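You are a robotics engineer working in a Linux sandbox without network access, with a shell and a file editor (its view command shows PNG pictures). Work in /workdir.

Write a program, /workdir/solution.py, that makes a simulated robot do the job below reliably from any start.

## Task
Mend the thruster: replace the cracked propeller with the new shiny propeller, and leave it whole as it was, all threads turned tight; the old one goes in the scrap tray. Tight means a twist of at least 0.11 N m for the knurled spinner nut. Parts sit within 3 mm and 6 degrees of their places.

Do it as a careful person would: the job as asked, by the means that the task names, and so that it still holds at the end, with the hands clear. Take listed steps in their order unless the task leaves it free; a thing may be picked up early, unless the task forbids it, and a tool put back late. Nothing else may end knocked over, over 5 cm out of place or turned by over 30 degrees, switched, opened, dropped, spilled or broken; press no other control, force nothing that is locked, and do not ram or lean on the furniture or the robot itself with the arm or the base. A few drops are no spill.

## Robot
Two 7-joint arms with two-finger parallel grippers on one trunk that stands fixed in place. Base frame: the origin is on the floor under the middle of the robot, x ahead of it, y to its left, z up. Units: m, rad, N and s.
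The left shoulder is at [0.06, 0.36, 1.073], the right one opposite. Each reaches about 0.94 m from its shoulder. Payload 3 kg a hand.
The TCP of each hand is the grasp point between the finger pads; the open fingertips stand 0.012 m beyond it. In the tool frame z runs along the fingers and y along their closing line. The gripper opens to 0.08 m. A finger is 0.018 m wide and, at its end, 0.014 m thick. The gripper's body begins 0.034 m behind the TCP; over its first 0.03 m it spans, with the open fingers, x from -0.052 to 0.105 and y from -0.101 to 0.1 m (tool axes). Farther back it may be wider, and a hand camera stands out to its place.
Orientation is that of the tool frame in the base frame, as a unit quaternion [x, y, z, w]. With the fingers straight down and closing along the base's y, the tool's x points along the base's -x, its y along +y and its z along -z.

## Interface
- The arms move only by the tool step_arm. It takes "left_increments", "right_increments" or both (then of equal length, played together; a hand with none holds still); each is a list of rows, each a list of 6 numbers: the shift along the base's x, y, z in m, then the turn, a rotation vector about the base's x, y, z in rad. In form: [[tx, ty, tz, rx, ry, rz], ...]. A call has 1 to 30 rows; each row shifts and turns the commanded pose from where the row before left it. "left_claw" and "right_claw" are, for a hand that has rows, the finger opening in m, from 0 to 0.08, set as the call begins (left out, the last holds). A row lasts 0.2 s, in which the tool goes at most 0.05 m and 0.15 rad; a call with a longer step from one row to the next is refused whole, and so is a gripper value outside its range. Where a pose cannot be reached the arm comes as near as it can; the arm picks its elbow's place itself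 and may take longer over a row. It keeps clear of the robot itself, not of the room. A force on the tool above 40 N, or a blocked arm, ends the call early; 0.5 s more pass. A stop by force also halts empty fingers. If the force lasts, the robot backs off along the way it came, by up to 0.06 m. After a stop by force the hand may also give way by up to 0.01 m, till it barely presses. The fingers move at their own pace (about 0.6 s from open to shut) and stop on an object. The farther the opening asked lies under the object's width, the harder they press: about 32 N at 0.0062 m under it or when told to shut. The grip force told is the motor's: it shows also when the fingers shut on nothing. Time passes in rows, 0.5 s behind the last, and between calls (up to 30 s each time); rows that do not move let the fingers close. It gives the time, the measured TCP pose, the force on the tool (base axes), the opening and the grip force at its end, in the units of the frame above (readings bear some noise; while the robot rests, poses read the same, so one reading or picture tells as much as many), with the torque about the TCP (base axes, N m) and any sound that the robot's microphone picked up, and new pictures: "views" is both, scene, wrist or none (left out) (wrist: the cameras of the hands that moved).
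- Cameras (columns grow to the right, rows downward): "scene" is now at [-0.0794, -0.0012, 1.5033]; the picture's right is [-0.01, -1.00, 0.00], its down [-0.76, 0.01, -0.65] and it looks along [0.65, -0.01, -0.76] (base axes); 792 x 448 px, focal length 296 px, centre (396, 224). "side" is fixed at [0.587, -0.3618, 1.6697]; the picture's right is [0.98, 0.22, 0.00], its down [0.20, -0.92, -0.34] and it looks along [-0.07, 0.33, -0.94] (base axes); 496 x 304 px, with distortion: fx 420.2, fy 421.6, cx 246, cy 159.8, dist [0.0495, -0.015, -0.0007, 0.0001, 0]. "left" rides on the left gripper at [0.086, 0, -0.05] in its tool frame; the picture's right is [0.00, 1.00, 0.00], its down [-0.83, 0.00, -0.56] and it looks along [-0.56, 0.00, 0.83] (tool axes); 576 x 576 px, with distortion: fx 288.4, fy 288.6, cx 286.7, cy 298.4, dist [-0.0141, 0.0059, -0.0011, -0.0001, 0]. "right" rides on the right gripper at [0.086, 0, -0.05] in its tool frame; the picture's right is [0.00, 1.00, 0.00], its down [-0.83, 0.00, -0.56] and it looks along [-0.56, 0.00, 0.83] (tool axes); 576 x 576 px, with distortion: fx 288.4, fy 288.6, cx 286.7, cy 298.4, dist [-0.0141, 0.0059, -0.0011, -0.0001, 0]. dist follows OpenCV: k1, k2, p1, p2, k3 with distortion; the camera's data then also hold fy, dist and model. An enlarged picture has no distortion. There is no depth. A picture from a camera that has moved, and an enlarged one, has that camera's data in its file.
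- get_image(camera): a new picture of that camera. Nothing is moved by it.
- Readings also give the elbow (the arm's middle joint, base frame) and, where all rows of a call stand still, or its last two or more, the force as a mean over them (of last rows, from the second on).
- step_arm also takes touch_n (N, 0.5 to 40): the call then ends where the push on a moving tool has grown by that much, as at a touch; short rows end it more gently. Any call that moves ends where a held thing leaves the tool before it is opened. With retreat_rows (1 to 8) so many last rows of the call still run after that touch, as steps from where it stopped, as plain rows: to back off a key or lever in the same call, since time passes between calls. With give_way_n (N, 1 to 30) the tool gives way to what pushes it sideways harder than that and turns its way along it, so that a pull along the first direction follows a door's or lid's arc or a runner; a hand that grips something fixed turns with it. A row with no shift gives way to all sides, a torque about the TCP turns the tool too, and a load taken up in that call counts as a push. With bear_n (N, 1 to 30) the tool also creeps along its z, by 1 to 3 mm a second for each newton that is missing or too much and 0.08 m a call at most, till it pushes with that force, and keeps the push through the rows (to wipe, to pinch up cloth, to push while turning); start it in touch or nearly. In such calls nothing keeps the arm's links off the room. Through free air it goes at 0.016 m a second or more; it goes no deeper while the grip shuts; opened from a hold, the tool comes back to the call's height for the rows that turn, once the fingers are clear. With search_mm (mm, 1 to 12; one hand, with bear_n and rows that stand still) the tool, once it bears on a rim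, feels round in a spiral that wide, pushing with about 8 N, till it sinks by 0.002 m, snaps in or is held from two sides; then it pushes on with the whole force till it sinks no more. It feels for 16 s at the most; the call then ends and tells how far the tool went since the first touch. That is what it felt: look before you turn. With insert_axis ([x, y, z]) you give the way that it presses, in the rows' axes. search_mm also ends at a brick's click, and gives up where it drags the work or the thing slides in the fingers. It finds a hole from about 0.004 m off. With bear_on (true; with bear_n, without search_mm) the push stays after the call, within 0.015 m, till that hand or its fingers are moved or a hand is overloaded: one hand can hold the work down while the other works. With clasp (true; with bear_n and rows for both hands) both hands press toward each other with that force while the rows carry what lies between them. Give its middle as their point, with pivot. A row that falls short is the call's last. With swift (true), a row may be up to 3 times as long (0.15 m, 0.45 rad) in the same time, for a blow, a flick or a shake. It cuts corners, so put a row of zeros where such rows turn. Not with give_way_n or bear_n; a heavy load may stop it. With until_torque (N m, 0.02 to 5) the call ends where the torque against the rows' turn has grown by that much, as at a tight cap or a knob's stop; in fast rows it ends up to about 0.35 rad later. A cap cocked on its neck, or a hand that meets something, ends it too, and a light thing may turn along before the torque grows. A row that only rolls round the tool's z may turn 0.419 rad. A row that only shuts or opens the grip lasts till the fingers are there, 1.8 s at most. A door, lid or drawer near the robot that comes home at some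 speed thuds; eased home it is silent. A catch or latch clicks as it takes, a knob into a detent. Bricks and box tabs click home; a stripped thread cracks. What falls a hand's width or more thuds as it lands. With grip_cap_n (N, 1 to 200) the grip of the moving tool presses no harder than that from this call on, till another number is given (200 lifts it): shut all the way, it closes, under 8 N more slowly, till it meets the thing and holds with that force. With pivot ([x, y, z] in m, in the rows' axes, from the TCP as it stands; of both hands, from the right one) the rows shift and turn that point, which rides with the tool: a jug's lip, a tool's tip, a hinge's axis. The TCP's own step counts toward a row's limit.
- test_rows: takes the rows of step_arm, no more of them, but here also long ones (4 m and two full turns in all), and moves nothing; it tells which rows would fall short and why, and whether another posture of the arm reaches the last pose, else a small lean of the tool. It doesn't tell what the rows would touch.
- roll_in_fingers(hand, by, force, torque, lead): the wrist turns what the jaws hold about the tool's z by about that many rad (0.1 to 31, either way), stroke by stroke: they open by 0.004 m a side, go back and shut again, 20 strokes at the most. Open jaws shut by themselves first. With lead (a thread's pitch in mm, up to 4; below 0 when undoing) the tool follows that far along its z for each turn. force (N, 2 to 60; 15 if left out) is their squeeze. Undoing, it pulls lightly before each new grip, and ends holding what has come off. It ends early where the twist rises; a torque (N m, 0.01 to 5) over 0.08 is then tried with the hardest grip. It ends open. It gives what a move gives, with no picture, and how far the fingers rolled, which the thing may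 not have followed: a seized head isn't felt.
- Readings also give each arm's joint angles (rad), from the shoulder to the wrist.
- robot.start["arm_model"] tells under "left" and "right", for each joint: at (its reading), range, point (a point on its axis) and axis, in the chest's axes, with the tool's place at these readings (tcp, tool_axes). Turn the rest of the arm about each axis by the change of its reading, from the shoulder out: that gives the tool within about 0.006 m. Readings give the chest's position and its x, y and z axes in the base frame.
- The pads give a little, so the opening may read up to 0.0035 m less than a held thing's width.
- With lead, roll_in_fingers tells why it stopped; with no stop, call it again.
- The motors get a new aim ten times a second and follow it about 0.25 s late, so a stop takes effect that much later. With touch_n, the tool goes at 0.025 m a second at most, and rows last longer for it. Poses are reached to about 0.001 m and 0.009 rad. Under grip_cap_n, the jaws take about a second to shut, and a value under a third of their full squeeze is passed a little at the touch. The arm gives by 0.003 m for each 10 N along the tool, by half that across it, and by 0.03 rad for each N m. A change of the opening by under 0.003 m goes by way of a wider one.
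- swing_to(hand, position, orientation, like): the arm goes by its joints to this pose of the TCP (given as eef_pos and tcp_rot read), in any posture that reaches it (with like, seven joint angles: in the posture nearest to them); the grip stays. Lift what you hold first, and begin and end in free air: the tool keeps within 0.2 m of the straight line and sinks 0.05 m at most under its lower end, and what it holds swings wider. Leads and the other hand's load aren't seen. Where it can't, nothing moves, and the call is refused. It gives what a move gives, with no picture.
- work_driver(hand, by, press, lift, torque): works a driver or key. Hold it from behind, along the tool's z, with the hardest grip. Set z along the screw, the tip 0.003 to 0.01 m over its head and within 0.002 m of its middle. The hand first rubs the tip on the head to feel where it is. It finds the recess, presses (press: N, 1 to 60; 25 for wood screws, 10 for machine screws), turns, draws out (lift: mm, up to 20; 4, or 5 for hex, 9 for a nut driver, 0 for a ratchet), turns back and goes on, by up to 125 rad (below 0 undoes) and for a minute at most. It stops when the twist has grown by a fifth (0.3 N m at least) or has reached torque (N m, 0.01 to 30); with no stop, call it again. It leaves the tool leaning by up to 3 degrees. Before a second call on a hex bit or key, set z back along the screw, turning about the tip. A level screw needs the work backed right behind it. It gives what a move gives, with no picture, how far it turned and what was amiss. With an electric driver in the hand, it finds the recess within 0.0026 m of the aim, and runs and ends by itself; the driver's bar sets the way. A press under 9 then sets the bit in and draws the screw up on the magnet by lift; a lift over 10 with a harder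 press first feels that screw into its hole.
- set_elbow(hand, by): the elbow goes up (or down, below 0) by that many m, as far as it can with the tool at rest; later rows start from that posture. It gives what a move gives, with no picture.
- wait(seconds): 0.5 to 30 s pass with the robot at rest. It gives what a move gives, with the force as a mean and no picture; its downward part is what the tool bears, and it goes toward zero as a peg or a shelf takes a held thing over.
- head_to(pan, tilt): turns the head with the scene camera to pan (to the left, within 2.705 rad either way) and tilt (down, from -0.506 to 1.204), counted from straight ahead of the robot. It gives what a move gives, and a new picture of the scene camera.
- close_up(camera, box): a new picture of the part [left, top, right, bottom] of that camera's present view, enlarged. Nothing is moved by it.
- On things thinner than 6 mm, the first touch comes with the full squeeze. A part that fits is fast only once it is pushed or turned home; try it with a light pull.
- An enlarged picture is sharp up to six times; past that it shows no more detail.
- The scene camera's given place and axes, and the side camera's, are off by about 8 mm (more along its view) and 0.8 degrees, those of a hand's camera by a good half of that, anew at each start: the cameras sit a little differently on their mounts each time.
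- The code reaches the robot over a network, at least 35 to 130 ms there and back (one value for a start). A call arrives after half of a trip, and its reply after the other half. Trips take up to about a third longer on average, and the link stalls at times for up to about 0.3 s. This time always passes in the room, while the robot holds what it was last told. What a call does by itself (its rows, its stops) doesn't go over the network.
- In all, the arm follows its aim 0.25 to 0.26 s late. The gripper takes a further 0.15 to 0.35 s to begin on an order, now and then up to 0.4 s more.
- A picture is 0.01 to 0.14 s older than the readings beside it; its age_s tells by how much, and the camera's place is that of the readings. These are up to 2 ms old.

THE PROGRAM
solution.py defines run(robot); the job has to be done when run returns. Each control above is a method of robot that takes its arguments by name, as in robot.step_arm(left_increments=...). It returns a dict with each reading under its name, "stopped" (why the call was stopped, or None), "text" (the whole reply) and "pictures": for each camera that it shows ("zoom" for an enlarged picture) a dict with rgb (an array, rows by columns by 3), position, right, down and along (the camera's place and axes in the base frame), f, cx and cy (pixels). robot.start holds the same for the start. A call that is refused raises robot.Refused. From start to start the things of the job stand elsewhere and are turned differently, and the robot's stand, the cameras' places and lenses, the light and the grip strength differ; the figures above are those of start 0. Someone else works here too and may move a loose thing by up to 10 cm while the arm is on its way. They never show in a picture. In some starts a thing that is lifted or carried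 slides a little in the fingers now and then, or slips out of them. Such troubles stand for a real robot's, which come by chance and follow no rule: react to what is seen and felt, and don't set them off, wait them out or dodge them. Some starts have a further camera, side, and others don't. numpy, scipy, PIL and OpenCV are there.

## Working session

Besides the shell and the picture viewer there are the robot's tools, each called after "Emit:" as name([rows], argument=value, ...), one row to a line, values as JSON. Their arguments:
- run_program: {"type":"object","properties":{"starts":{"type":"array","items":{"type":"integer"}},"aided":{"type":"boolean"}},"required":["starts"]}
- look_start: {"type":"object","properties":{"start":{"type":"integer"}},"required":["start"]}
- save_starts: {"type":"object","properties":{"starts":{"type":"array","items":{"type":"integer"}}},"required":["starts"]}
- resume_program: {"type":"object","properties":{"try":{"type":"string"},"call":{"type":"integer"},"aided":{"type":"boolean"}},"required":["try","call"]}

Start 0 reads:
time: 0.0
left_eef_pos: [0.6606, 0.1919, 1.0856]
left_tcp_rot: [0.0, 1.0, 0.0, 0.0]
left_contact_force: [0.4, 0.8, 0.3]
left_moment: [-0.04, -0.02, -0.01]
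left_gripper_width: 0.0797
left_grasp_force: 0.0
left_joint angles: [0.19, 0.222, 0.091, 1.744, -0.021, 1.178, 0.288]
left_elbow: [0.2033, 0.3259, 1.3617]
right_eef_pos: [0.5803, -0.3072, 1.1198]
right_tcp_rot: [0.0, 1.0, 0.0, 0.0]
right_contact_force: [0.6, 0.6, -0.5]
right_moment: [0.01, -0.02, 0.0]
right_gripper_width: 0.08
right_grasp_force: 0.0
right_joint angles: [0.061, -0.106, 0.04, 2.066, 0.005, 1.182, 0.098]
right_elbow: [0.1101, -0.3557, 1.3946]
chest position: [-0.0001, -0.0001, 1.0731]
chest axes: [[1.0, 0.0002, 0.0], [-0.0002, 1.0, 0.0], [0.0, 0.0, 1.0]]
head pan, tilt: [-0.014, 0.859]
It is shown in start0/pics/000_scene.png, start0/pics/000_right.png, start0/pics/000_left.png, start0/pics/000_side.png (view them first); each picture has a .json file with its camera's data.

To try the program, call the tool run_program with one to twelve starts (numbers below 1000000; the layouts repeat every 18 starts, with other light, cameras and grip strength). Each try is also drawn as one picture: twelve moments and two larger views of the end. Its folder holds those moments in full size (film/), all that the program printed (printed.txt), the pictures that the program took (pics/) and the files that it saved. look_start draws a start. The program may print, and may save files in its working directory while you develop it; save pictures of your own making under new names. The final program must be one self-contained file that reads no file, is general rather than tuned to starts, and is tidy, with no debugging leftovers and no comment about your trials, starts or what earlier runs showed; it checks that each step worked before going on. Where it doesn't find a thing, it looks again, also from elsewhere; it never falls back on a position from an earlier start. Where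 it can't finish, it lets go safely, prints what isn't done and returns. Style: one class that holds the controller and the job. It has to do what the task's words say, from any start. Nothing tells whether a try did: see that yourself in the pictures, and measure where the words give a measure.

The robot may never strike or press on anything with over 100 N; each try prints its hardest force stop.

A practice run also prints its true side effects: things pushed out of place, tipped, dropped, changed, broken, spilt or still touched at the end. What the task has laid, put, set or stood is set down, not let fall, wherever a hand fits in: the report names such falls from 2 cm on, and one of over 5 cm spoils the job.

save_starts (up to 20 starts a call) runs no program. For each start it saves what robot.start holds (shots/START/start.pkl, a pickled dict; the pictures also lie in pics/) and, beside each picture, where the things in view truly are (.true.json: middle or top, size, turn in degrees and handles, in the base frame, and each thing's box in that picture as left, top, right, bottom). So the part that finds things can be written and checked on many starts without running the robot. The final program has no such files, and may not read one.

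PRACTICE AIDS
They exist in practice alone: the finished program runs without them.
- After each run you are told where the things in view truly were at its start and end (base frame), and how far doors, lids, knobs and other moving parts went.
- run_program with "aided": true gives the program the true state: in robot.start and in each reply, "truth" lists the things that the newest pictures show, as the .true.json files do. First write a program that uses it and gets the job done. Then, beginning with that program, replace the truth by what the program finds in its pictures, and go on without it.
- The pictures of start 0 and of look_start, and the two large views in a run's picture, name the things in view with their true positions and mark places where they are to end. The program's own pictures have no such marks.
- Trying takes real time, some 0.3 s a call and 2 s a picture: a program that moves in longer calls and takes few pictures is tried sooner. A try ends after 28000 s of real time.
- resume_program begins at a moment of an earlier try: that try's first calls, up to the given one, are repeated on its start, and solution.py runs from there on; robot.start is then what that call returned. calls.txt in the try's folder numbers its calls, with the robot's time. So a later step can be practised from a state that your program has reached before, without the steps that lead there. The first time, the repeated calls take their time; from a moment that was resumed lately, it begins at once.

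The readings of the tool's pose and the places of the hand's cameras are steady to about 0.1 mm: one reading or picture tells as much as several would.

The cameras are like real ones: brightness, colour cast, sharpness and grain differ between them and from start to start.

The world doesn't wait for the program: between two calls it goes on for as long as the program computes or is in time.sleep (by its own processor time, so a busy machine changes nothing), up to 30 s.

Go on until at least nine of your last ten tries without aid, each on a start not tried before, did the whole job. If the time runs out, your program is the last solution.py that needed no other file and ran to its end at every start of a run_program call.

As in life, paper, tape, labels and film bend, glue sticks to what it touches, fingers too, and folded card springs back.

```bash
cd /workdir; ls -laR . | head -60; cat start0/pics/*.json; nproc; python3 -V; pip list 2>/dev/null
```

```text
.:
total 16
drwxr-xr-x  4 agent agent 4096 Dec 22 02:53 .
drwxr-xr-x 22 root  root  4096 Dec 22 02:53 ..
drwxr-xr-x  2 agent agent 4096 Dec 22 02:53 pics
drwxr-xr-x  3 agent agent 4096 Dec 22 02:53 start0

./pics:
total 8
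drwxr-xr-x 2 agent agent 4096 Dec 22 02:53 .
drwxr-xr-x 4 agent agent 4096 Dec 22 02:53 ..

./start0:
total 12
drwxr-xr-x 3 agent agent 4096 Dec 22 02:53 .
drwxr-xr-x 4 agent agent 4096 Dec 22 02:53 ..
drwxr-xr-x 2 agent agent 4096 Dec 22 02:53 pics

./start0/pics:
total 1448
drwxr-xr-x 2 agent agent   4096 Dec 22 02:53 .
drwxr-xr-x 3 agent agent   4096 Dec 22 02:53 ..
-rw-r--r-- 1 agent agent    275 Jan  1  1970 000_left.json
-rw-r--r-- 1 agent agent 384826 Jan  1  1970 000_left.png
-rw-r--r-- 1 agent agent    276 Jan  1  1970 000_right.json
-rw-r--r-- 1 agent agent 384722 Jan  1  1970 000_right.png
-rw-r--r-- 1 agent agent    201 Jan  1  1970 000_scene.json
-rw-r--r-- 1 agent agent 472176 Jan  1  1970 000_scene.png
-rw-r--r-- 1 agent agent    274 Jan  1  1970 000_side.json
-rw-r--r-- 1 agent agent 209988 Jan  1  1970 000_side.png
{"position": [0.5748, 0.1911, 1.1363], "right": [-0.0009, 1.0, 0.0001], "down": [0.8278, 0.0007, 0.5611], "along": [0.5611, 0.0007, -0.8278], "f": 288.4, "cx": 286.7, "cy": 298.4, "fy": 288.6, "dist": [-0.0141, 0.0059, -0.0011, -0.0001, 0], "model": "radial", "age_s": 0.019}{"position": [0.4944, -0.3068, 1.1708], "right": [-0.0009, 1.0, 0.0003], "down": [0.8277, 0.0005, 0.5612], "along": [0.5612, 0.0006, -0.8277], "f": 288.4, "cx": 286.7, "cy": 298.4, "fy": 288.6, "dist": [-0.0141, 0.0059, -0.0011, -0.0001, 0], "model": "radial", "age_s": 0.036}{"position": [-0.0794, -0.0012, 1.5033], "right": [-0.0136, -0.9999, 0.0], "down": [-0.7566, 0.0103, -0.6538], "along": [0.6537, -0.0089, -0.7567], "f": 296.2, "cx": 396.0, "cy": 224.0, "age_s": 0.021}{"position": [0.587, -0.3618, 1.6697], "right": [0.9763, 0.2165, 0.0], "down": [0.2036, -0.9181, -0.3401], "along": [-0.0736, 0.332, -0.9404], "f": 420.2, "cx": 246.0, "cy": 159.8, "fy": 421.6, "dist": [0.0495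, -0.015, -0.0007, 0.0001, 0], "model": "radial", "age_s": 0.114}2
Python 3.13.15
```

View /workdir/start0/pics/000_scene.png

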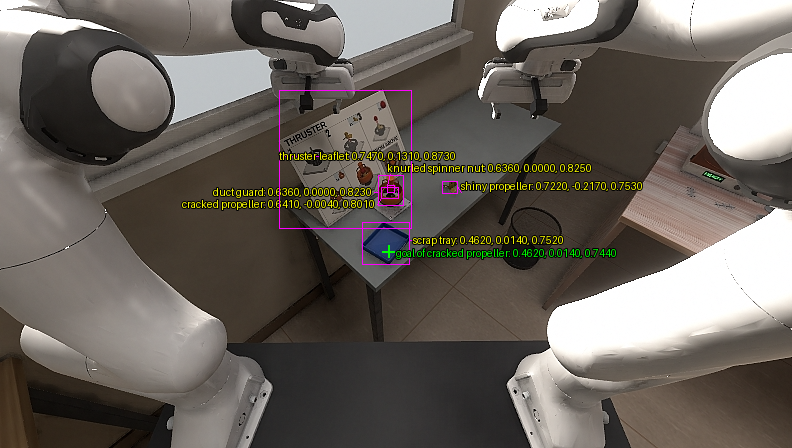

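View /workdir/start0/pics/000_right.png

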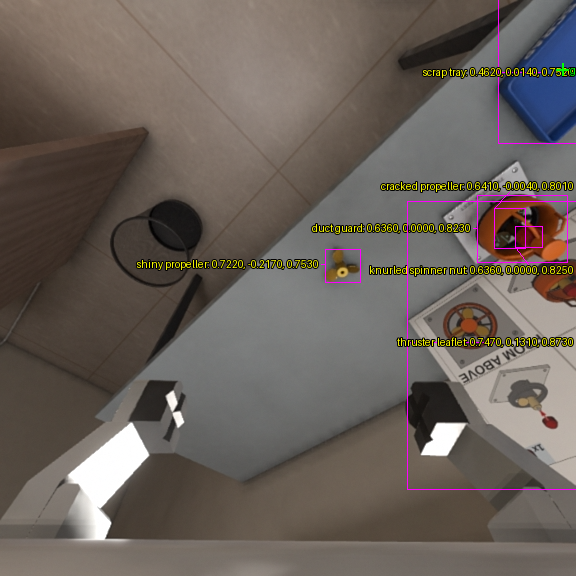

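View /workdir/start0/pics/000_left.png

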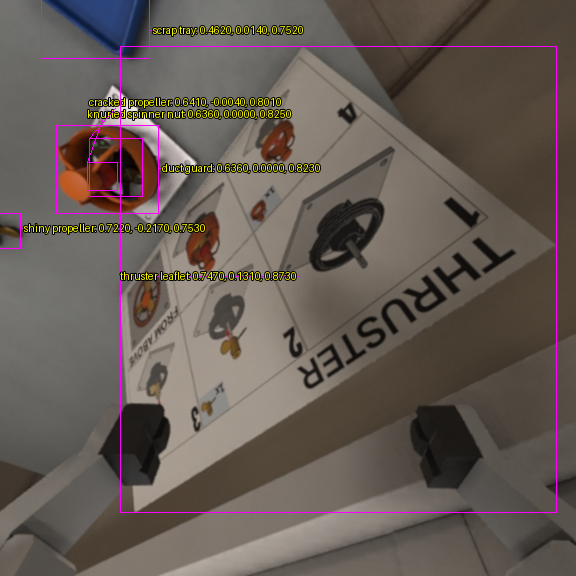

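View /workdir/start0/pics/000_side.png

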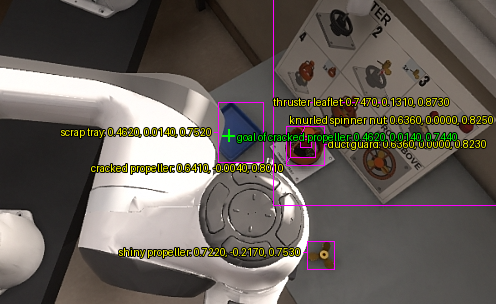

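Emit:
save_starts(starts=[0,1,2,3,4,5,6,7,8,9,10,11,12,13,14,15,16,17])

```text
shots/0: start.pkl, pics/000_scene.true.json, pics/000_right.true.json, pics/000_left.true.json, pics/000_side.true.json
shots/1: start.pkl, pics/000_scene.true.json, pics/000_right.true.json, pics/000_left.true.json, pics/000_side.true.json
shots/2: start.pkl, pics/000_scene.true.json, pics/000_right.true.json, pics/000_left.true.json, pics/000_side.true.json
shots/3: start.pkl, pics/000_scene.true.json, pics/000_right.true.json, pics/000_left.true.json, pics/000_side.true.json
shots/4: start.pkl, pics/000_scene.true.json, pics/000_right.true.json, pics/000_left.true.json, pics/000_side.true.json
shots/5: start.pkl, pics/000_scene.true.json, pics/000_right.true.json, pics/000_left.true.json, pics/000_side.true.json
shots/6: start.pkl, pics/000_scene.true.json, pics/000_right.true.json, pics/000_left.true.json, pics/000_side.true.json
shots/7: start.pkl, pics/000_scene.true.json, pics/000_right.true.json, pics/000_left.true.json, pics/000_side.true.json
shots/8: start.pkl, pics/000_scene.true.json, pics/000_right.true.json, pics/000_left.true.json, pics/000_side.true.json
shots/9: start.pkl, pics/000_scene.true.json, pics/000_right.true.json, pics/000_left.true.json, pics/000_side.true.json
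shots/10: start.pkl, pics/000_scene.true.json, pics/000_right.true.json, pics/000_left.true.json, pics/000_side.true.json
shots/11: start.pkl, pics/000_scene.true.json, pics/000_right.true.json, pics/000_left.true.json, pics/000_side.true.json
shots/12: start.pkl, pics/000_scene.true.json, pics/000_right.true.json, pics/000_left.true.json, pics/000_side.true.json
shots/13: start.pkl, pics/000_scene.true.json, pics/000_right.true.json, pics/000_left.true.json, pics/000_side.true.json
shots/14: start.pkl, pics/000_scene.true.json, pics/000_right.true.json, pics/000_left.true.json, pics/000_side.true.json
shots/15: start.pkl, pics/000_scene.true.json, pics/000_right.true.json, pics/000_left.true.json, pics/000_side.true.json
shots/16: start.pkl, pics/000_scene.true.json, pics/000_right.true.json, pics/000_left.true.json, pics/000_side.true.json
shots/17: start.pkl, pics/000_scene.true.json, pics/000_right.true.json, pics/000_left.true.json, pics/000_side.true.json
```

```bash
cd /workdir; ls shots/0 shots/0/pics shots/1/pics; cat shots/0/pics/000_scene.true.json; echo; python3 -c "
import pickle
d=pickle.load(open('shots/0/start.pkl','rb'))
for k,v in d.items():
    if k=='pictures':
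        for c,p in v.items(): print(c,{a:(b if a!='rgb' else b.shape) for a,b in p.items()})
    else: print(repr(k),repr(v))
"
```

```text
shots/0:
pics
start.pkl

shots/0/pics:
000_left.json
000_left.png
000_left.true.json
000_right.json
000_right.png
000_right.true.json
000_scene.json
000_scene.png
000_scene.true.json
000_side.json
000_side.png
000_side.true.json

shots/1/pics:
000_left.json
000_left.png
000_left.true.json
000_right.json
000_right.png
000_right.true.json
000_scene.json
000_scene.png
000_scene.true.json
000_side.json
000_side.png
000_side.true.json
{"time_s": 0.0, "things": [{"name": "shiny propeller", "centre": [0.722, -0.217, 0.753], "size": [0.053, 0.059, 0.026], "yaw": 78.0, "tilt": 0, "foot_top_z": [0.74, 0.766], "box": [442, 181, 457, 193]}, {"name": "knurled spinner nut", "centre": [0.636, 0.0, 0.825], "size": [0.024, 0.024, 0.022], "yaw": -45.0, "tilt": 0, "foot_top_z": [0.814, 0.836], "box": [387, 185, 394, 192]}, {"name": "duct guard", "centre": [0.636, 0.0, 0.823], "size": [0.083, 0.083, 0.085], "yaw": -45.0, "tilt": 0, "foot_top_z": [0.78, 0.865], "box": [378, 175, 403, 205]}, {"name": "cracked propeller", "centre": [0.641, -0.004, 0.801], "size": [0.053, 0.059, 0.026], "yaw": -45.0, "tilt": 0, "foot_top_z": [0.788, 0.814], "box": [381, 187, 398, 198]}, {"name": "scrap tray", "top": [0.462, 0.014, 0.744], "size": [0.106, 0.096], "yaw": -35.0}, {"name": "thruster leaflet", "centre": [0.747, 0.131, 0.873], "size": [0.42, 0.193, 0.265], "yaw": -43.0, "tilt": 0, "foot_top_z": [0.74, 1.005], "box": [279, 90, 411, 228]}, {"name": "scrap tray", "centre": [0.462, 0.014, 0.752], "size": [0.115, 0.105, 0.024], "yaw": -35.0, "tilt": 0, "foot_top_z": [0.74, 0.764], "box": [362, 222, 409, 264]}]}
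'stopped' None
'text' 'time: 0.0\nleft_eef_pos: [0.6606, 0.1919, 1.0856]\nleft_tcp_rot: [0.0, 1.0, 0.0, 0.0]\nleft_contact_force: [0.4, 0.8, 0.3]\nleft_moment: [-0.04, -0.02, -0.01]\nleft_gripper_width: 0.0797\nleft_grasp_force: 0.0\nleft_joint angles: [0.19, 0.222, 0.091, 1.744, -0.021, 1.178, 0.288]\nleft_elbow: [0.2033, 0.3259, 1.3617]\nright_eef_pos: [0.5803, -0.3072, 1.1198]\nright_tcp_rot: [0.0, 1.0, 0.0, 0.0]\nright_contact_force: [0.6, 0.6, -0.5]\nright_moment: [0.01, -0.02, 0.0]\nright_gripper_width: 0.08\nright_grasp_force: 0.0\nright_joint angles: [0.061, -0.106, 0.04, 2.066, 0.005, 1.182, 0.098]\nright_elbow: [0.1101, -0.3557, 1.3946]\nchest position: [-0.0001, -0.0001, 1.0731]\nchest axes: [[1.0, 0.0002, 0.0], [-0.0002, 1.0, 0.0], [0.0, 0.0, 1.0]]\nhead pan, tilt: [-0.014, 0.859]'
'time' 0.0
'left_eef_pos' [0.6606, 0.1919, 1.0856]
'left_tcp_rot' [0.0, 1.0, 0.0, 0.0]
'left_contact_force' [0.4, 0.8, 0.3]
'left_moment' [-0.04, -0.02, -0.01]
'left_gripper_width' 0.0797
'left_grasp_force' 0.0
'left_joint angles' [0.19, 0.222, 0.091, 1.744, -0.021, 1.178, 0.288]
'left_elbow' [0.2033, 0.3259, 1.3617]
'right_eef_pos' [0.5803, -0.3072, 1.1198]
'right_tcp_rot' [0.0, 1.0, 0.0, 0.0]
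'right_contact_force' [0.6, 0.6, -0.5]
'right_moment' [0.01, -0.02, 0.0]
'right_gripper_width' 0.08
'right_grasp_force' 0.0
'right_joint angles' [0.061, -0.106, 0.04, 2.066, 0.005, 1.182, 0.098]
'right_elbow' [0.1101, -0.3557, 1.3946]
'chest position' [-0.0001, -0.0001, 1.0731]
'chest axes' [[1.0, 0.0002, 0.0], [-0.0002, 1.0, 0.0], [0.0, 0.0, 1.0]]
'head pan, tilt' [-0.014, 0.859]
scene {'position': array([-7.9400e-02, -1.2000e-03,  1.5033e+00]), 'right': array([-0.0136, -0.9999,  0.    ]), 'down': array([-0.7566,  0.0103, -0.6538]), 'along': array([ 0.6537, -0.0089, -0.7567]), 'f': 296.2, 'cx': 396.0, 'cy': 224.0, 'age_s': 0.021, 'rgb': (448, 792, 3)}
right {'position': array([ 0.4944, -0.3068,  1.1708]), 'right': array([-9.e-04,  1.e+00,  3.e-04]), 'down': array([8.277e-01, 5.000e-04, 5.612e-01]), 'along': array([ 5.612e-01,  6.000e-04, -8.277e-01]), 'f': 288.4, 'cx': 286.7, 'cy': 298.4, 'fy': 288.6, 'dist': array([-0.0141,  0.0059, -0.0011, -0.0001,  0.    ]), 'model': 'radial', 'age_s': 0.036, 'rgb': (576, 576, 3)}
left {'position': array([0.5748, 0.1911, 1.1363]), 'right': array([-9.e-04,  1.e+00,  1.e-04]), 'down': array([8.278e-01, 7.000e-04, 5.611e-01]), 'along': array([ 5.611e-01,  7.000e-04, -8.278e-01]), 'f': 288.4, 'cx': 286.7, 'cy': 298.4, 'fy': 288.6, 'dist': array([-0.0141,  0.0059, -0.0011, -0.0001,  0.    ]), 'model': 'radial', 'age_s': 0.019, 'rgb': (576, 576, 3)}
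side {'position': array([ 0.587 , -0.3618,  1.6697]), 'right': array([0.9763, 0.2165, 0.    ]), 'down': array([ 0.2036, -0.9181, -0.3401]), 'along': array([-0.0736,  0.332 , -0.9404]), 'f': 420.2, 'cx': 246.0, 'cy': 159.8, 'fy': 421.6, 'dist': array([ 0.0495, -0.015 , -0.0007,  0.0001,  0.    ]), 'model': 'radial', 'age_s': 0.114, 'rgb': (304, 496, 3)}
'arm_model' {'left': {'at': [0.19059, 0.22113, 0.09076, 1.74306, -0.02147, 1.17845, 0.28746], 'range': [[-2.86234, 2.86234], [-1.72788, 1.72788], [-2.86234, 2.86234], [0.10472, 3.03687], [-2.86234, 2.86234], [-0.57596, 3.12414], [-3.64774, 2.07694]], 'point': [[0.06, 0.36, 0.0], [0.06, 0.36, 0.0], [0.1281, 0.3469, 0.3083], [0.2054, 0.3244, 0.2903], [0.5764, 0.2166, 0.2196], [0.5764, 0.2166, 0.2196], [0.6608, 0.1917, 0.1126]], 'axis': [[0.0, 0.0, -1.0], [0.1894, 0.9819, 0.0], [-0.2154, 0.0415, -0.9756], [0.2754, 0.9611, -0.0199], [-0.8861, 0.2618, 0.3825], [0.2833, 0.959, 0.0], [0.0001, 0.0, 1.0]], 'slides': [False, False, False, False, False, False, False], 'tcp': [0.6607, 0.1917, 0.0126], 'tool_axes': [[-1.0, -0.0002, 0.0001], [-0.0002, 1.0, 0.0], [-0.0001, 0.0, -1.0]]}, 'right': {'at': [0.06021, -0.10681, 0.03944, 2.06647, 0.00454, 1.18176, 0.09756], 'range': [[-2.86234, 2.86234], [-1.72788, 1.72788], [-2.86234, 2.86234], [0.10472, 3.03687], [-2.86234, 2.86234], [-0.57596, 3.12414], [-3.64774, 2.07694]], 'point': [[0.06, -0.36, 0.0], [0.06, -0.36, 0.0], [0.0264, -0.362, 0.3142], [0.108, -0.3538, 0.323], [0.4927, -0.3158, 0.2537], [0.4927, -0.3158, 0.2537], [0.5803, -0.3072, 0.1467]], 'axis': [[0.0, 0.0, 1.0], [-0.0602, 0.9982, 0.0], [-0.1063, -0.0064, 0.9943], [-0.0993, 0.9951, -0.0042], [0.9209, 0.0903, -0.3793], [-0.0976, 0.9952, 0.0], [0.0001, 0.0, -1.0]], 'slides': [False, False, False, False, False, False, False], 'tcp':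 [0.5803, -0.3072, 0.0467], 'tool_axes': [[-1.0, -0.0001, -0.0001], [-0.0001, 1.0, 0.0], [0.0001, 0.0, -1.0]]}}
```

```bash
cd /workdir; mkdir -p tmp; cat > tmp/sum.py <<'E'
import pickle,json,glob,numpy as np
from PIL import Image
ims=[]
for s in range(18):
    d=pickle.load(open(f'shots/{s}/start.pkl','rb'))
    T={}
    for f in glob.glob(f'shots/{s}/pics/*.true.json'):
        for t in json.load(open(f))['things']:
            if 'centre' in t: T[t['name']]=t
    print(s,list(d['pictures']),d['left_eef_pos'],d['right_eef_pos'],d['head pan, tilt'],d['chest position'])
    for k in sorted(T): print('    ',k,T[k]['centre'],T[k]['size'],T[k]['yaw'],T[k]['tilt'],T[k]['foot_top_z'])
    ims.append(d['pictures']['scene']['rgb'])
for j in range(3):
    Image.fromarray(np.vstack([np.hstack(ims[j*6+i*2:j*6+i*2+2]) for i in range(3)])).save(f'tmp/scenes{j}.png')
E
python3 tmp/sum.py
```

```text
0 ['scene', 'right', 'left', 'side'] [0.6606, 0.1919, 1.0856] [0.5803, -0.3072, 1.1198] [-0.014, 0.859] [-0.0001, -0.0001, 1.0731]
     cracked propeller [0.641, -0.004, 0.801] [0.053, 0.059, 0.026] -45.0 0 [0.788, 0.814]
     duct guard [0.636, 0.0, 0.823] [0.083, 0.083, 0.085] -45.0 0 [0.78, 0.865]
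     knurled spinner nut [0.636, 0.0, 0.825] [0.024, 0.024, 0.022] -45.0 0 [0.814, 0.836]
     scrap tray [0.462, 0.014, 0.752] [0.115, 0.105, 0.024] -35.0 0 [0.74, 0.764]
     shiny propeller [0.722, -0.217, 0.753] [0.053, 0.059, 0.026] 78.0 0 [0.74, 0.766]
     thruster leaflet [0.747, 0.131, 0.873] [0.42, 0.193, 0.265] -43.0 0 [0.74, 1.005]
1 ['scene', 'right', 'left', 'side'] [0.6046, 0.1328, 1.0504] [0.5644, -0.4105, 1.11] [-0.171, 0.895] [-0.0002, 0.0001, 1.0731]
     cracked propeller [0.57, -0.075, 0.801] [0.053, 0.059, 0.026] -45.0 0 [0.788, 0.814]
     duct guard [0.566, -0.071, 0.823] [0.083, 0.083, 0.085] -45.0 0 [0.78, 0.865]
     knurled spinner nut [0.566, -0.071, 0.825] [0.024, 0.024, 0.022] -45.0 0 [0.814, 0.836]
     scrap tray [0.421, -0.027, 0.752] [0.115, 0.105, 0.024] -16.0 0 [0.74, 0.764]
     shiny propeller [0.716, -0.241, 0.753] [0.053, 0.059, 0.026] 150.0 0 [0.74, 0.766]
     thruster leaflet [0.679, 0.068, 0.873] [0.42, 0.193, 0.265] -46.0 0 [0.74, 1.005]
2 ['scene', 'right', 'left', 'side'] [0.6384, 0.2224, 1.0804] [0.5866, -0.2852, 1.0997] [-0.159, 0.85] [-0.0001, -0.0001, 1.0731]
     cracked propeller [0.676, -0.039, 0.801] [0.053, 0.059, 0.026] -45.0 0 [0.788, 0.814]
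     duct guard [0.672, -0.035, 0.823] [0.083, 0.083, 0.085] -45.0 0 [0.78, 0.865]
     knurled spinner nut [0.672, -0.035, 0.825] [0.024, 0.024, 0.022] -45.0 0 [0.814, 0.836]
     scrap tray [0.525, 0.059, 0.752] [0.115, 0.105, 0.024] -53.0 0 [0.74, 0.764]
     shiny propeller [0.713, -0.246, 0.753] [0.053, 0.059, 0.026] 89.0 0 [0.74, 0.766]
     thruster leaflet [0.803, 0.078, 0.873] [0.42, 0.193, 0.265] -46.0 0 [0.74, 1.005]
3 ['scene', 'right', 'left', 'side'] [0.5309, 0.1801, 1.1281] [0.6026, -0.3136, 1.1407] [0.148, 0.857] [0.0, -0.0001, 1.0731]
     cracked propeller [0.641, -0.004, 0.801] [0.053, 0.059, 0.026] -45.0 0 [0.788, 0.814]
     duct guard [0.636, 0.0, 0.823] [0.083, 0.083, 0.085] -45.0 0 [0.78, 0.865]
     knurled spinner nut [0.636, 0.0, 0.825] [0.024, 0.024, 0.022] -45.0 0 [0.814, 0.836]
     scrap tray [0.512, 0.104, 0.752] [0.115, 0.105, 0.024] -66.0 0 [0.74, 0.764]
     shiny propeller [0.742, -0.102, 0.753] [0.053, 0.059, 0.026] -133.0 0 [0.74, 0.766]
     thruster leaflet [0.759, 0.123, 0.873] [0.42, 0.193, 0.265] -45.0 0 [0.74, 1.005]
4 ['scene', 'right', 'left', 'side'] [0.6078, 0.1608, 1.0776] [0.5196, -0.2955, 1.0906] [0.014, 0.822] [0.0002, -0.0001, 1.0731]
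     cracked propeller [0.676, -0.039, 0.801] [0.053, 0.059, 0.026] -45.0 0 [0.788, 0.814]
     duct guard [0.672, -0.035, 0.823] [0.083, 0.083, 0.085] -45.0 0 [0.78, 0.865]
     knurled spinner nut [0.672, -0.035, 0.825] [0.024, 0.024, 0.022] -45.0 0 [0.814, 0.836]
     scrap tray [0.54, 0.051, 0.752] [0.115, 0.105, 0.024] -37.0 0 [0.74, 0.764]
     shiny propeller [0.687, -0.192, 0.753] [0.053, 0.059, 0.026] -89.0 0 [0.74, 0.766]
     thruster leaflet [0.795, 0.087, 0.873] [0.42, 0.193, 0.265] -45.0 0 [0.74, 1.005]
5 ['scene', 'right', 'left', 'side'] [0.4641, 0.1413, 1.1061] [0.4604, -0.2802, 1.0446] [-0.122, 0.904] [0.0001, 0.0001, 1.0731]
     cracked propeller [0.57, -0.075, 0.801] [0.053, 0.059, 0.026] -45.0 0 [0.788, 0.814]
     duct guard [0.566, -0.071, 0.823] [0.083, 0.083, 0.085] -45.0 0 [0.78, 0.865]
     knurled spinner nut [0.566, -0.071, 0.825] [0.024, 0.024, 0.022] -45.0 0 [0.814, 0.836]
     scrap tray [0.415, -0.046, 0.752] [0.115, 0.105, 0.024] -16.0 0 [0.74, 0.764]
     shiny propeller [0.636, -0.273, 0.753] [0.053, 0.059, 0.026] -148.0 0 [0.74, 0.766]
     thruster leaflet [0.68, 0.063, 0.873] [0.42, 0.193, 0.265] -46.0 0 [0.74, 1.005]
6 ['scene', 'right', 'left', 'side'] [0.5349, 0.2454, 1.0635] [0.5611, -0.1988, 1.122] [-0.41, 1.0] [-0.0001, 0.0001, 1.073]
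     cracked propeller [0.641, -0.004, 0.801] [0.053, 0.059, 0.026] -45.0 0 [0.788, 0.814]
     duct guard [0.636, 0.0, 0.823] [0.083, 0.083, 0.085] -45.0 0 [0.78, 0.865]
     knurled spinner nut [0.636, 0.0, 0.825] [0.024, 0.024, 0.022] -45.0 0 [0.814, 0.836]
     scrap tray [0.485, 0.049, 0.752] [0.115, 0.105, 0.024] -50.0 0 [0.74, 0.764]
     shiny propeller [0.582, -0.11, 0.753] [0.053, 0.059, 0.026] -25.0 0 [0.74, 0.766]
     thruster leaflet [0.76, 0.12, 0.873] [0.42, 0.193, 0.265] -46.0 0 [0.74, 1.005]
7 ['scene', 'right', 'left', 'side'] [0.6272, 0.2354, 1.1213] [0.5563, -0.245, 1.1458] [-0.07, 0.876] [0.0002, -0.0, 1.0731]
     cracked propeller [0.641, -0.004, 0.801] [0.053, 0.059, 0.026] -45.0 0 [0.788, 0.814]
     duct guard [0.636, 0.0, 0.823] [0.083, 0.083, 0.085] -45.0 0 [0.78, 0.865]
     knurled spinner nut [0.636, 0.0, 0.825] [0.024, 0.024, 0.022] -45.0 0 [0.814, 0.836]
     scrap tray [0.5, 0.082, 0.752] [0.115, 0.105, 0.024] -23.0 0 [0.74, 0.764]
     shiny propeller [0.714, -0.106, 0.753] [0.053, 0.059, 0.026] 92.0 0 [0.74, 0.766]
     thruster leaflet [0.739, 0.138, 0.873] [0.42, 0.193, 0.265] -43.0 0 [0.74, 1.005]
8 ['scene', 'right', 'left', 'side'] [0.5752, 0.182, 1.1151] [0.5225, -0.261, 1.1325] [0.086, 0.911] [0.0002, 0.0002, 1.0731]
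     cracked propeller [0.605, -0.039, 0.801] [0.053, 0.059, 0.026] -45.0 0 [0.788, 0.814]
     duct guard [0.601, -0.035, 0.823] [0.083, 0.083, 0.085] -45.0 0 [0.78, 0.865]
     knurled spinner nut [0.601, -0.035, 0.825] [0.024, 0.024, 0.022] -45.0 0 [0.814, 0.836]
     scrap tray [0.464, 0.023, 0.752] [0.115, 0.105, 0.024] -51.0 0 [0.74, 0.764]
     shiny propeller [0.742, -0.184, 0.753] [0.053, 0.059, 0.026] 114.0 0 [0.74, 0.766]
     thruster leaflet [0.726, 0.078, 0.873] [0.42, 0.193, 0.265] -46.0 0 [0.74, 1.005]
9 ['scene', 'right', 'left', 'side'] [0.3771, 0.4909, 1.0763] [0.5536, 0.0853, 1.1494] [0.538, 0.829] [0.0, 0.0001, 1.073]
     cracked propeller [0.556, 0.45, 0.801] [0.053, 0.059, 0.026] 0.0 0 [0.788, 0.814]
     duct guard [0.55, 0.45, 0.823] [0.083, 0.083, 0.085] 0.0 0 [0.78, 0.865]
     knurled spinner nut [0.55, 0.45, 0.825] [0.024, 0.024, 0.022] 0.0 0 [0.814, 0.836]
     scrap tray [0.395, 0.379, 0.752] [0.115, 0.105, 0.024] 17.0 0 [0.74, 0.764]
     shiny propeller [0.705, 0.436, 0.753] [0.053, 0.059, 0.026] -95.0 0 [0.74, 0.766]
     thruster leaflet [0.523, 0.62, 0.873] [0.42, 0.193, 0.265] 2.0 0 [0.74, 1.005]
10 ['scene', 'right', 'left', 'side'] [0.5197, 0.2102, 1.1054] [0.4887, -0.2154, 1.1048] [0.03, 0.853] [0.0001, 0.0001, 1.073]
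     cracked propeller [0.641, -0.004, 0.801] [0.053, 0.059, 0.026] -45.0 0 [0.788, 0.814]
     duct guard [0.636, 0.0, 0.823] [0.083, 0.083, 0.085] -45.0 0 [0.78, 0.865]
     knurled spinner nut [0.636, 0.0, 0.825] [0.024, 0.024, 0.022] -45.0 0 [0.814, 0.836]
     scrap tray [0.487, 0.065, 0.752] [0.115, 0.105, 0.024] -55.0 0 [0.74, 0.764]
     shiny propeller [0.79, -0.147, 0.753] [0.053, 0.059, 0.026] 0.0 0 [0.74, 0.766]
     thruster leaflet [0.768, 0.114, 0.873] [0.42, 0.193, 0.265] -45.0 0 [0.74, 1.005]
11 ['scene', 'right', 'left', 'side'] [0.5964, 0.2836, 1.0533] [0.4517, -0.2455, 1.1186] [-0.155, 0.874] [-0.0, -0.0, 1.073]
     cracked propeller [0.641, -0.004, 0.801] [0.053, 0.059, 0.026] -45.0 0 [0.788, 0.814]
     duct guard [0.636, 0.0, 0.823] [0.083, 0.083, 0.085] -45.0 0 [0.78, 0.865]
     knurled spinner nut [0.636, 0.0, 0.825] [0.024, 0.024, 0.022] -45.0 0 [0.814, 0.836]
     scrap tray [0.477, 0.02, 0.752] [0.115, 0.105, 0.024] -38.0 0 [0.74, 0.764]
     shiny propeller [0.557, -0.105, 0.753] [0.053, 0.059, 0.026] 168.0 0 [0.74, 0.766]
     thruster leaflet [0.761, 0.121, 0.873] [0.42, 0.193, 0.265] -45.0 0 [0.74, 1.005]
12 ['scene', 'right', 'left', 'side'] [0.6402, 0.2147, 1.093] [0.6168, -0.2755, 1.0986] [0.049, 0.867] [0.0001, 0.0, 1.0732]
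     cracked propeller [0.641, -0.004, 0.801] [0.053, 0.059, 0.026] -45.0 0 [0.788, 0.814]
     duct guard [0.636, 0.0, 0.823] [0.083, 0.083, 0.085] -45.0 0 [0.78, 0.865]
     knurled spinner nut [0.636, 0.0, 0.825] [0.024, 0.024, 0.022] -45.0 0 [0.814, 0.836]
     scrap tray [0.465, 0.065, 0.752] [0.115, 0.105, 0.024] -30.0 0 [0.74, 0.764]
     shiny propeller [0.631, -0.134, 0.753] [0.053, 0.059, 0.026] -126.0 0 [0.74, 0.766]
     thruster leaflet [0.776, 0.1, 0.873] [0.42, 0.193, 0.265] -47.0 0 [0.74, 1.005]
13 ['scene', 'right', 'left', 'side'] [0.5123, 0.2244, 1.1056] [0.5336, -0.2863, 1.1344] [0.117, 0.859] [0.0002, -0.0, 1.073]
     cracked propeller [0.641, -0.004, 0.801] [0.053, 0.059, 0.026] -45.0 0 [0.788, 0.814]
     duct guard [0.636, 0.0, 0.823] [0.083, 0.083, 0.085] -45.0 0 [0.78, 0.865]
     knurled spinner nut [0.636, 0.0, 0.825] [0.024, 0.024, 0.022] -45.0 0 [0.814, 0.836]
     scrap tray [0.493, 0.048, 0.752] [0.115, 0.105, 0.024] -50.0 0 [0.74, 0.764]
     shiny propeller [0.586, -0.097, 0.753] [0.053, 0.059, 0.026] 176.0 0 [0.74, 0.766]
     thruster leaflet [0.753, 0.126, 0.873] [0.42, 0.193, 0.265] -45.0 0 [0.74, 1.005]
14 ['scene', 'right', 'left', 'side'] [0.5017, 0.2299, 1.094] [0.5045, -0.2281, 1.0456] [0.087, 0.834] [0.0, 0.0001, 1.0731]
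     cracked propeller [0.676, 0.031, 0.801] [0.053, 0.059, 0.026] -45.0 0 [0.788, 0.814]
     duct guard [0.672, 0.035, 0.823] [0.083, 0.083, 0.085] -45.0 0 [0.78, 0.865]
     knurled spinner nut [0.672, 0.035, 0.825] [0.024, 0.024, 0.022] -45.0 0 [0.814, 0.836]
     scrap tray [0.523, 0.083, 0.752] [0.115, 0.105, 0.024] -12.0 0 [0.74, 0.764]
     shiny propeller [0.702, -0.117, 0.753] [0.053, 0.059, 0.026] -85.0 0 [0.74, 0.766]
     thruster leaflet [0.779, 0.168, 0.873] [0.42, 0.193, 0.265] -42.0 0 [0.74, 1.005]
15 ['scene', 'right', 'left', 'side'] [0.6015, 0.2808, 1.0512] [0.6192, -0.2083, 1.0846] [0.047, 0.86] [0.0, 0.0001, 1.073]
     cracked propeller [0.641, -0.004, 0.801] [0.053, 0.059, 0.026] -45.0 0 [0.788, 0.814]
     duct guard [0.636, 0.0, 0.823] [0.083, 0.083, 0.085] -45.0 0 [0.78, 0.865]
     knurled spinner nut [0.636, 0.0, 0.825] [0.024, 0.024, 0.022] -45.0 0 [0.814, 0.836]
     scrap tray [0.453, 0.034, 0.752] [0.115, 0.105, 0.024] -33.0 0 [0.74, 0.764]
     shiny propeller [0.541, -0.085, 0.753] [0.053, 0.059, 0.026] -123.0 0 [0.74, 0.766]
     thruster leaflet [0.78, 0.115, 0.873] [0.42, 0.193, 0.265] -45.0 0 [0.74, 1.005]
16 ['scene', 'right', 'left', 'side'] [0.5661, 0.2244, 1.0583] [0.5683, -0.2463, 1.0948] [0.04, 0.817] [-0.0001, -0.0, 1.073]
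     cracked propeller [0.711, -0.004, 0.801] [0.053, 0.059, 0.026] -45.0 0 [0.788, 0.814]
     duct guard [0.707, 0.0, 0.823] [0.083, 0.083, 0.085] -45.0 0 [0.78, 0.865]
     knurled spinner nut [0.707, 0.0, 0.825] [0.024, 0.024, 0.022] -45.0 0 [0.814, 0.836]
     scrap tray [0.529, 0.023, 0.752] [0.115, 0.105, 0.024] -55.0 0 [0.74, 0.764]
     shiny propeller [0.756, -0.181, 0.753] [0.053, 0.059, 0.026] -25.0 0 [0.74, 0.766]
     thruster leaflet [0.81, 0.145, 0.873] [0.42, 0.193, 0.265] -47.0 0 [0.74, 1.005]
17 ['scene', 'right', 'left', 'side'] [0.5214, 0.2623, 1.1181] [0.5882, -0.2609, 1.0841] [0.113, 0.878] [0.0, 0.0001, 1.0729]
     cracked propeller [0.641, -0.004, 0.801] [0.053, 0.059, 0.026] -45.0 0 [0.788, 0.814]
     duct guard [0.636, 0.0, 0.823] [0.083, 0.083, 0.085] -45.0 0 [0.78, 0.865]
     knurled spinner nut [0.636, 0.0, 0.825] [0.024, 0.024, 0.022] -45.0 0 [0.814, 0.836]
     scrap tray [0.478, 0.064, 0.752] [0.115, 0.105, 0.024] -33.0 0 [0.74, 0.764]
     shiny propeller [0.583, -0.143, 0.753] [0.053, 0.059, 0.026] 15.0 0 [0.74, 0.766]
     thruster leaflet [0.79, 0.098, 0.873] [0.42, 0.193, 0.265] -46.0 0 [0.74, 1.005]
```

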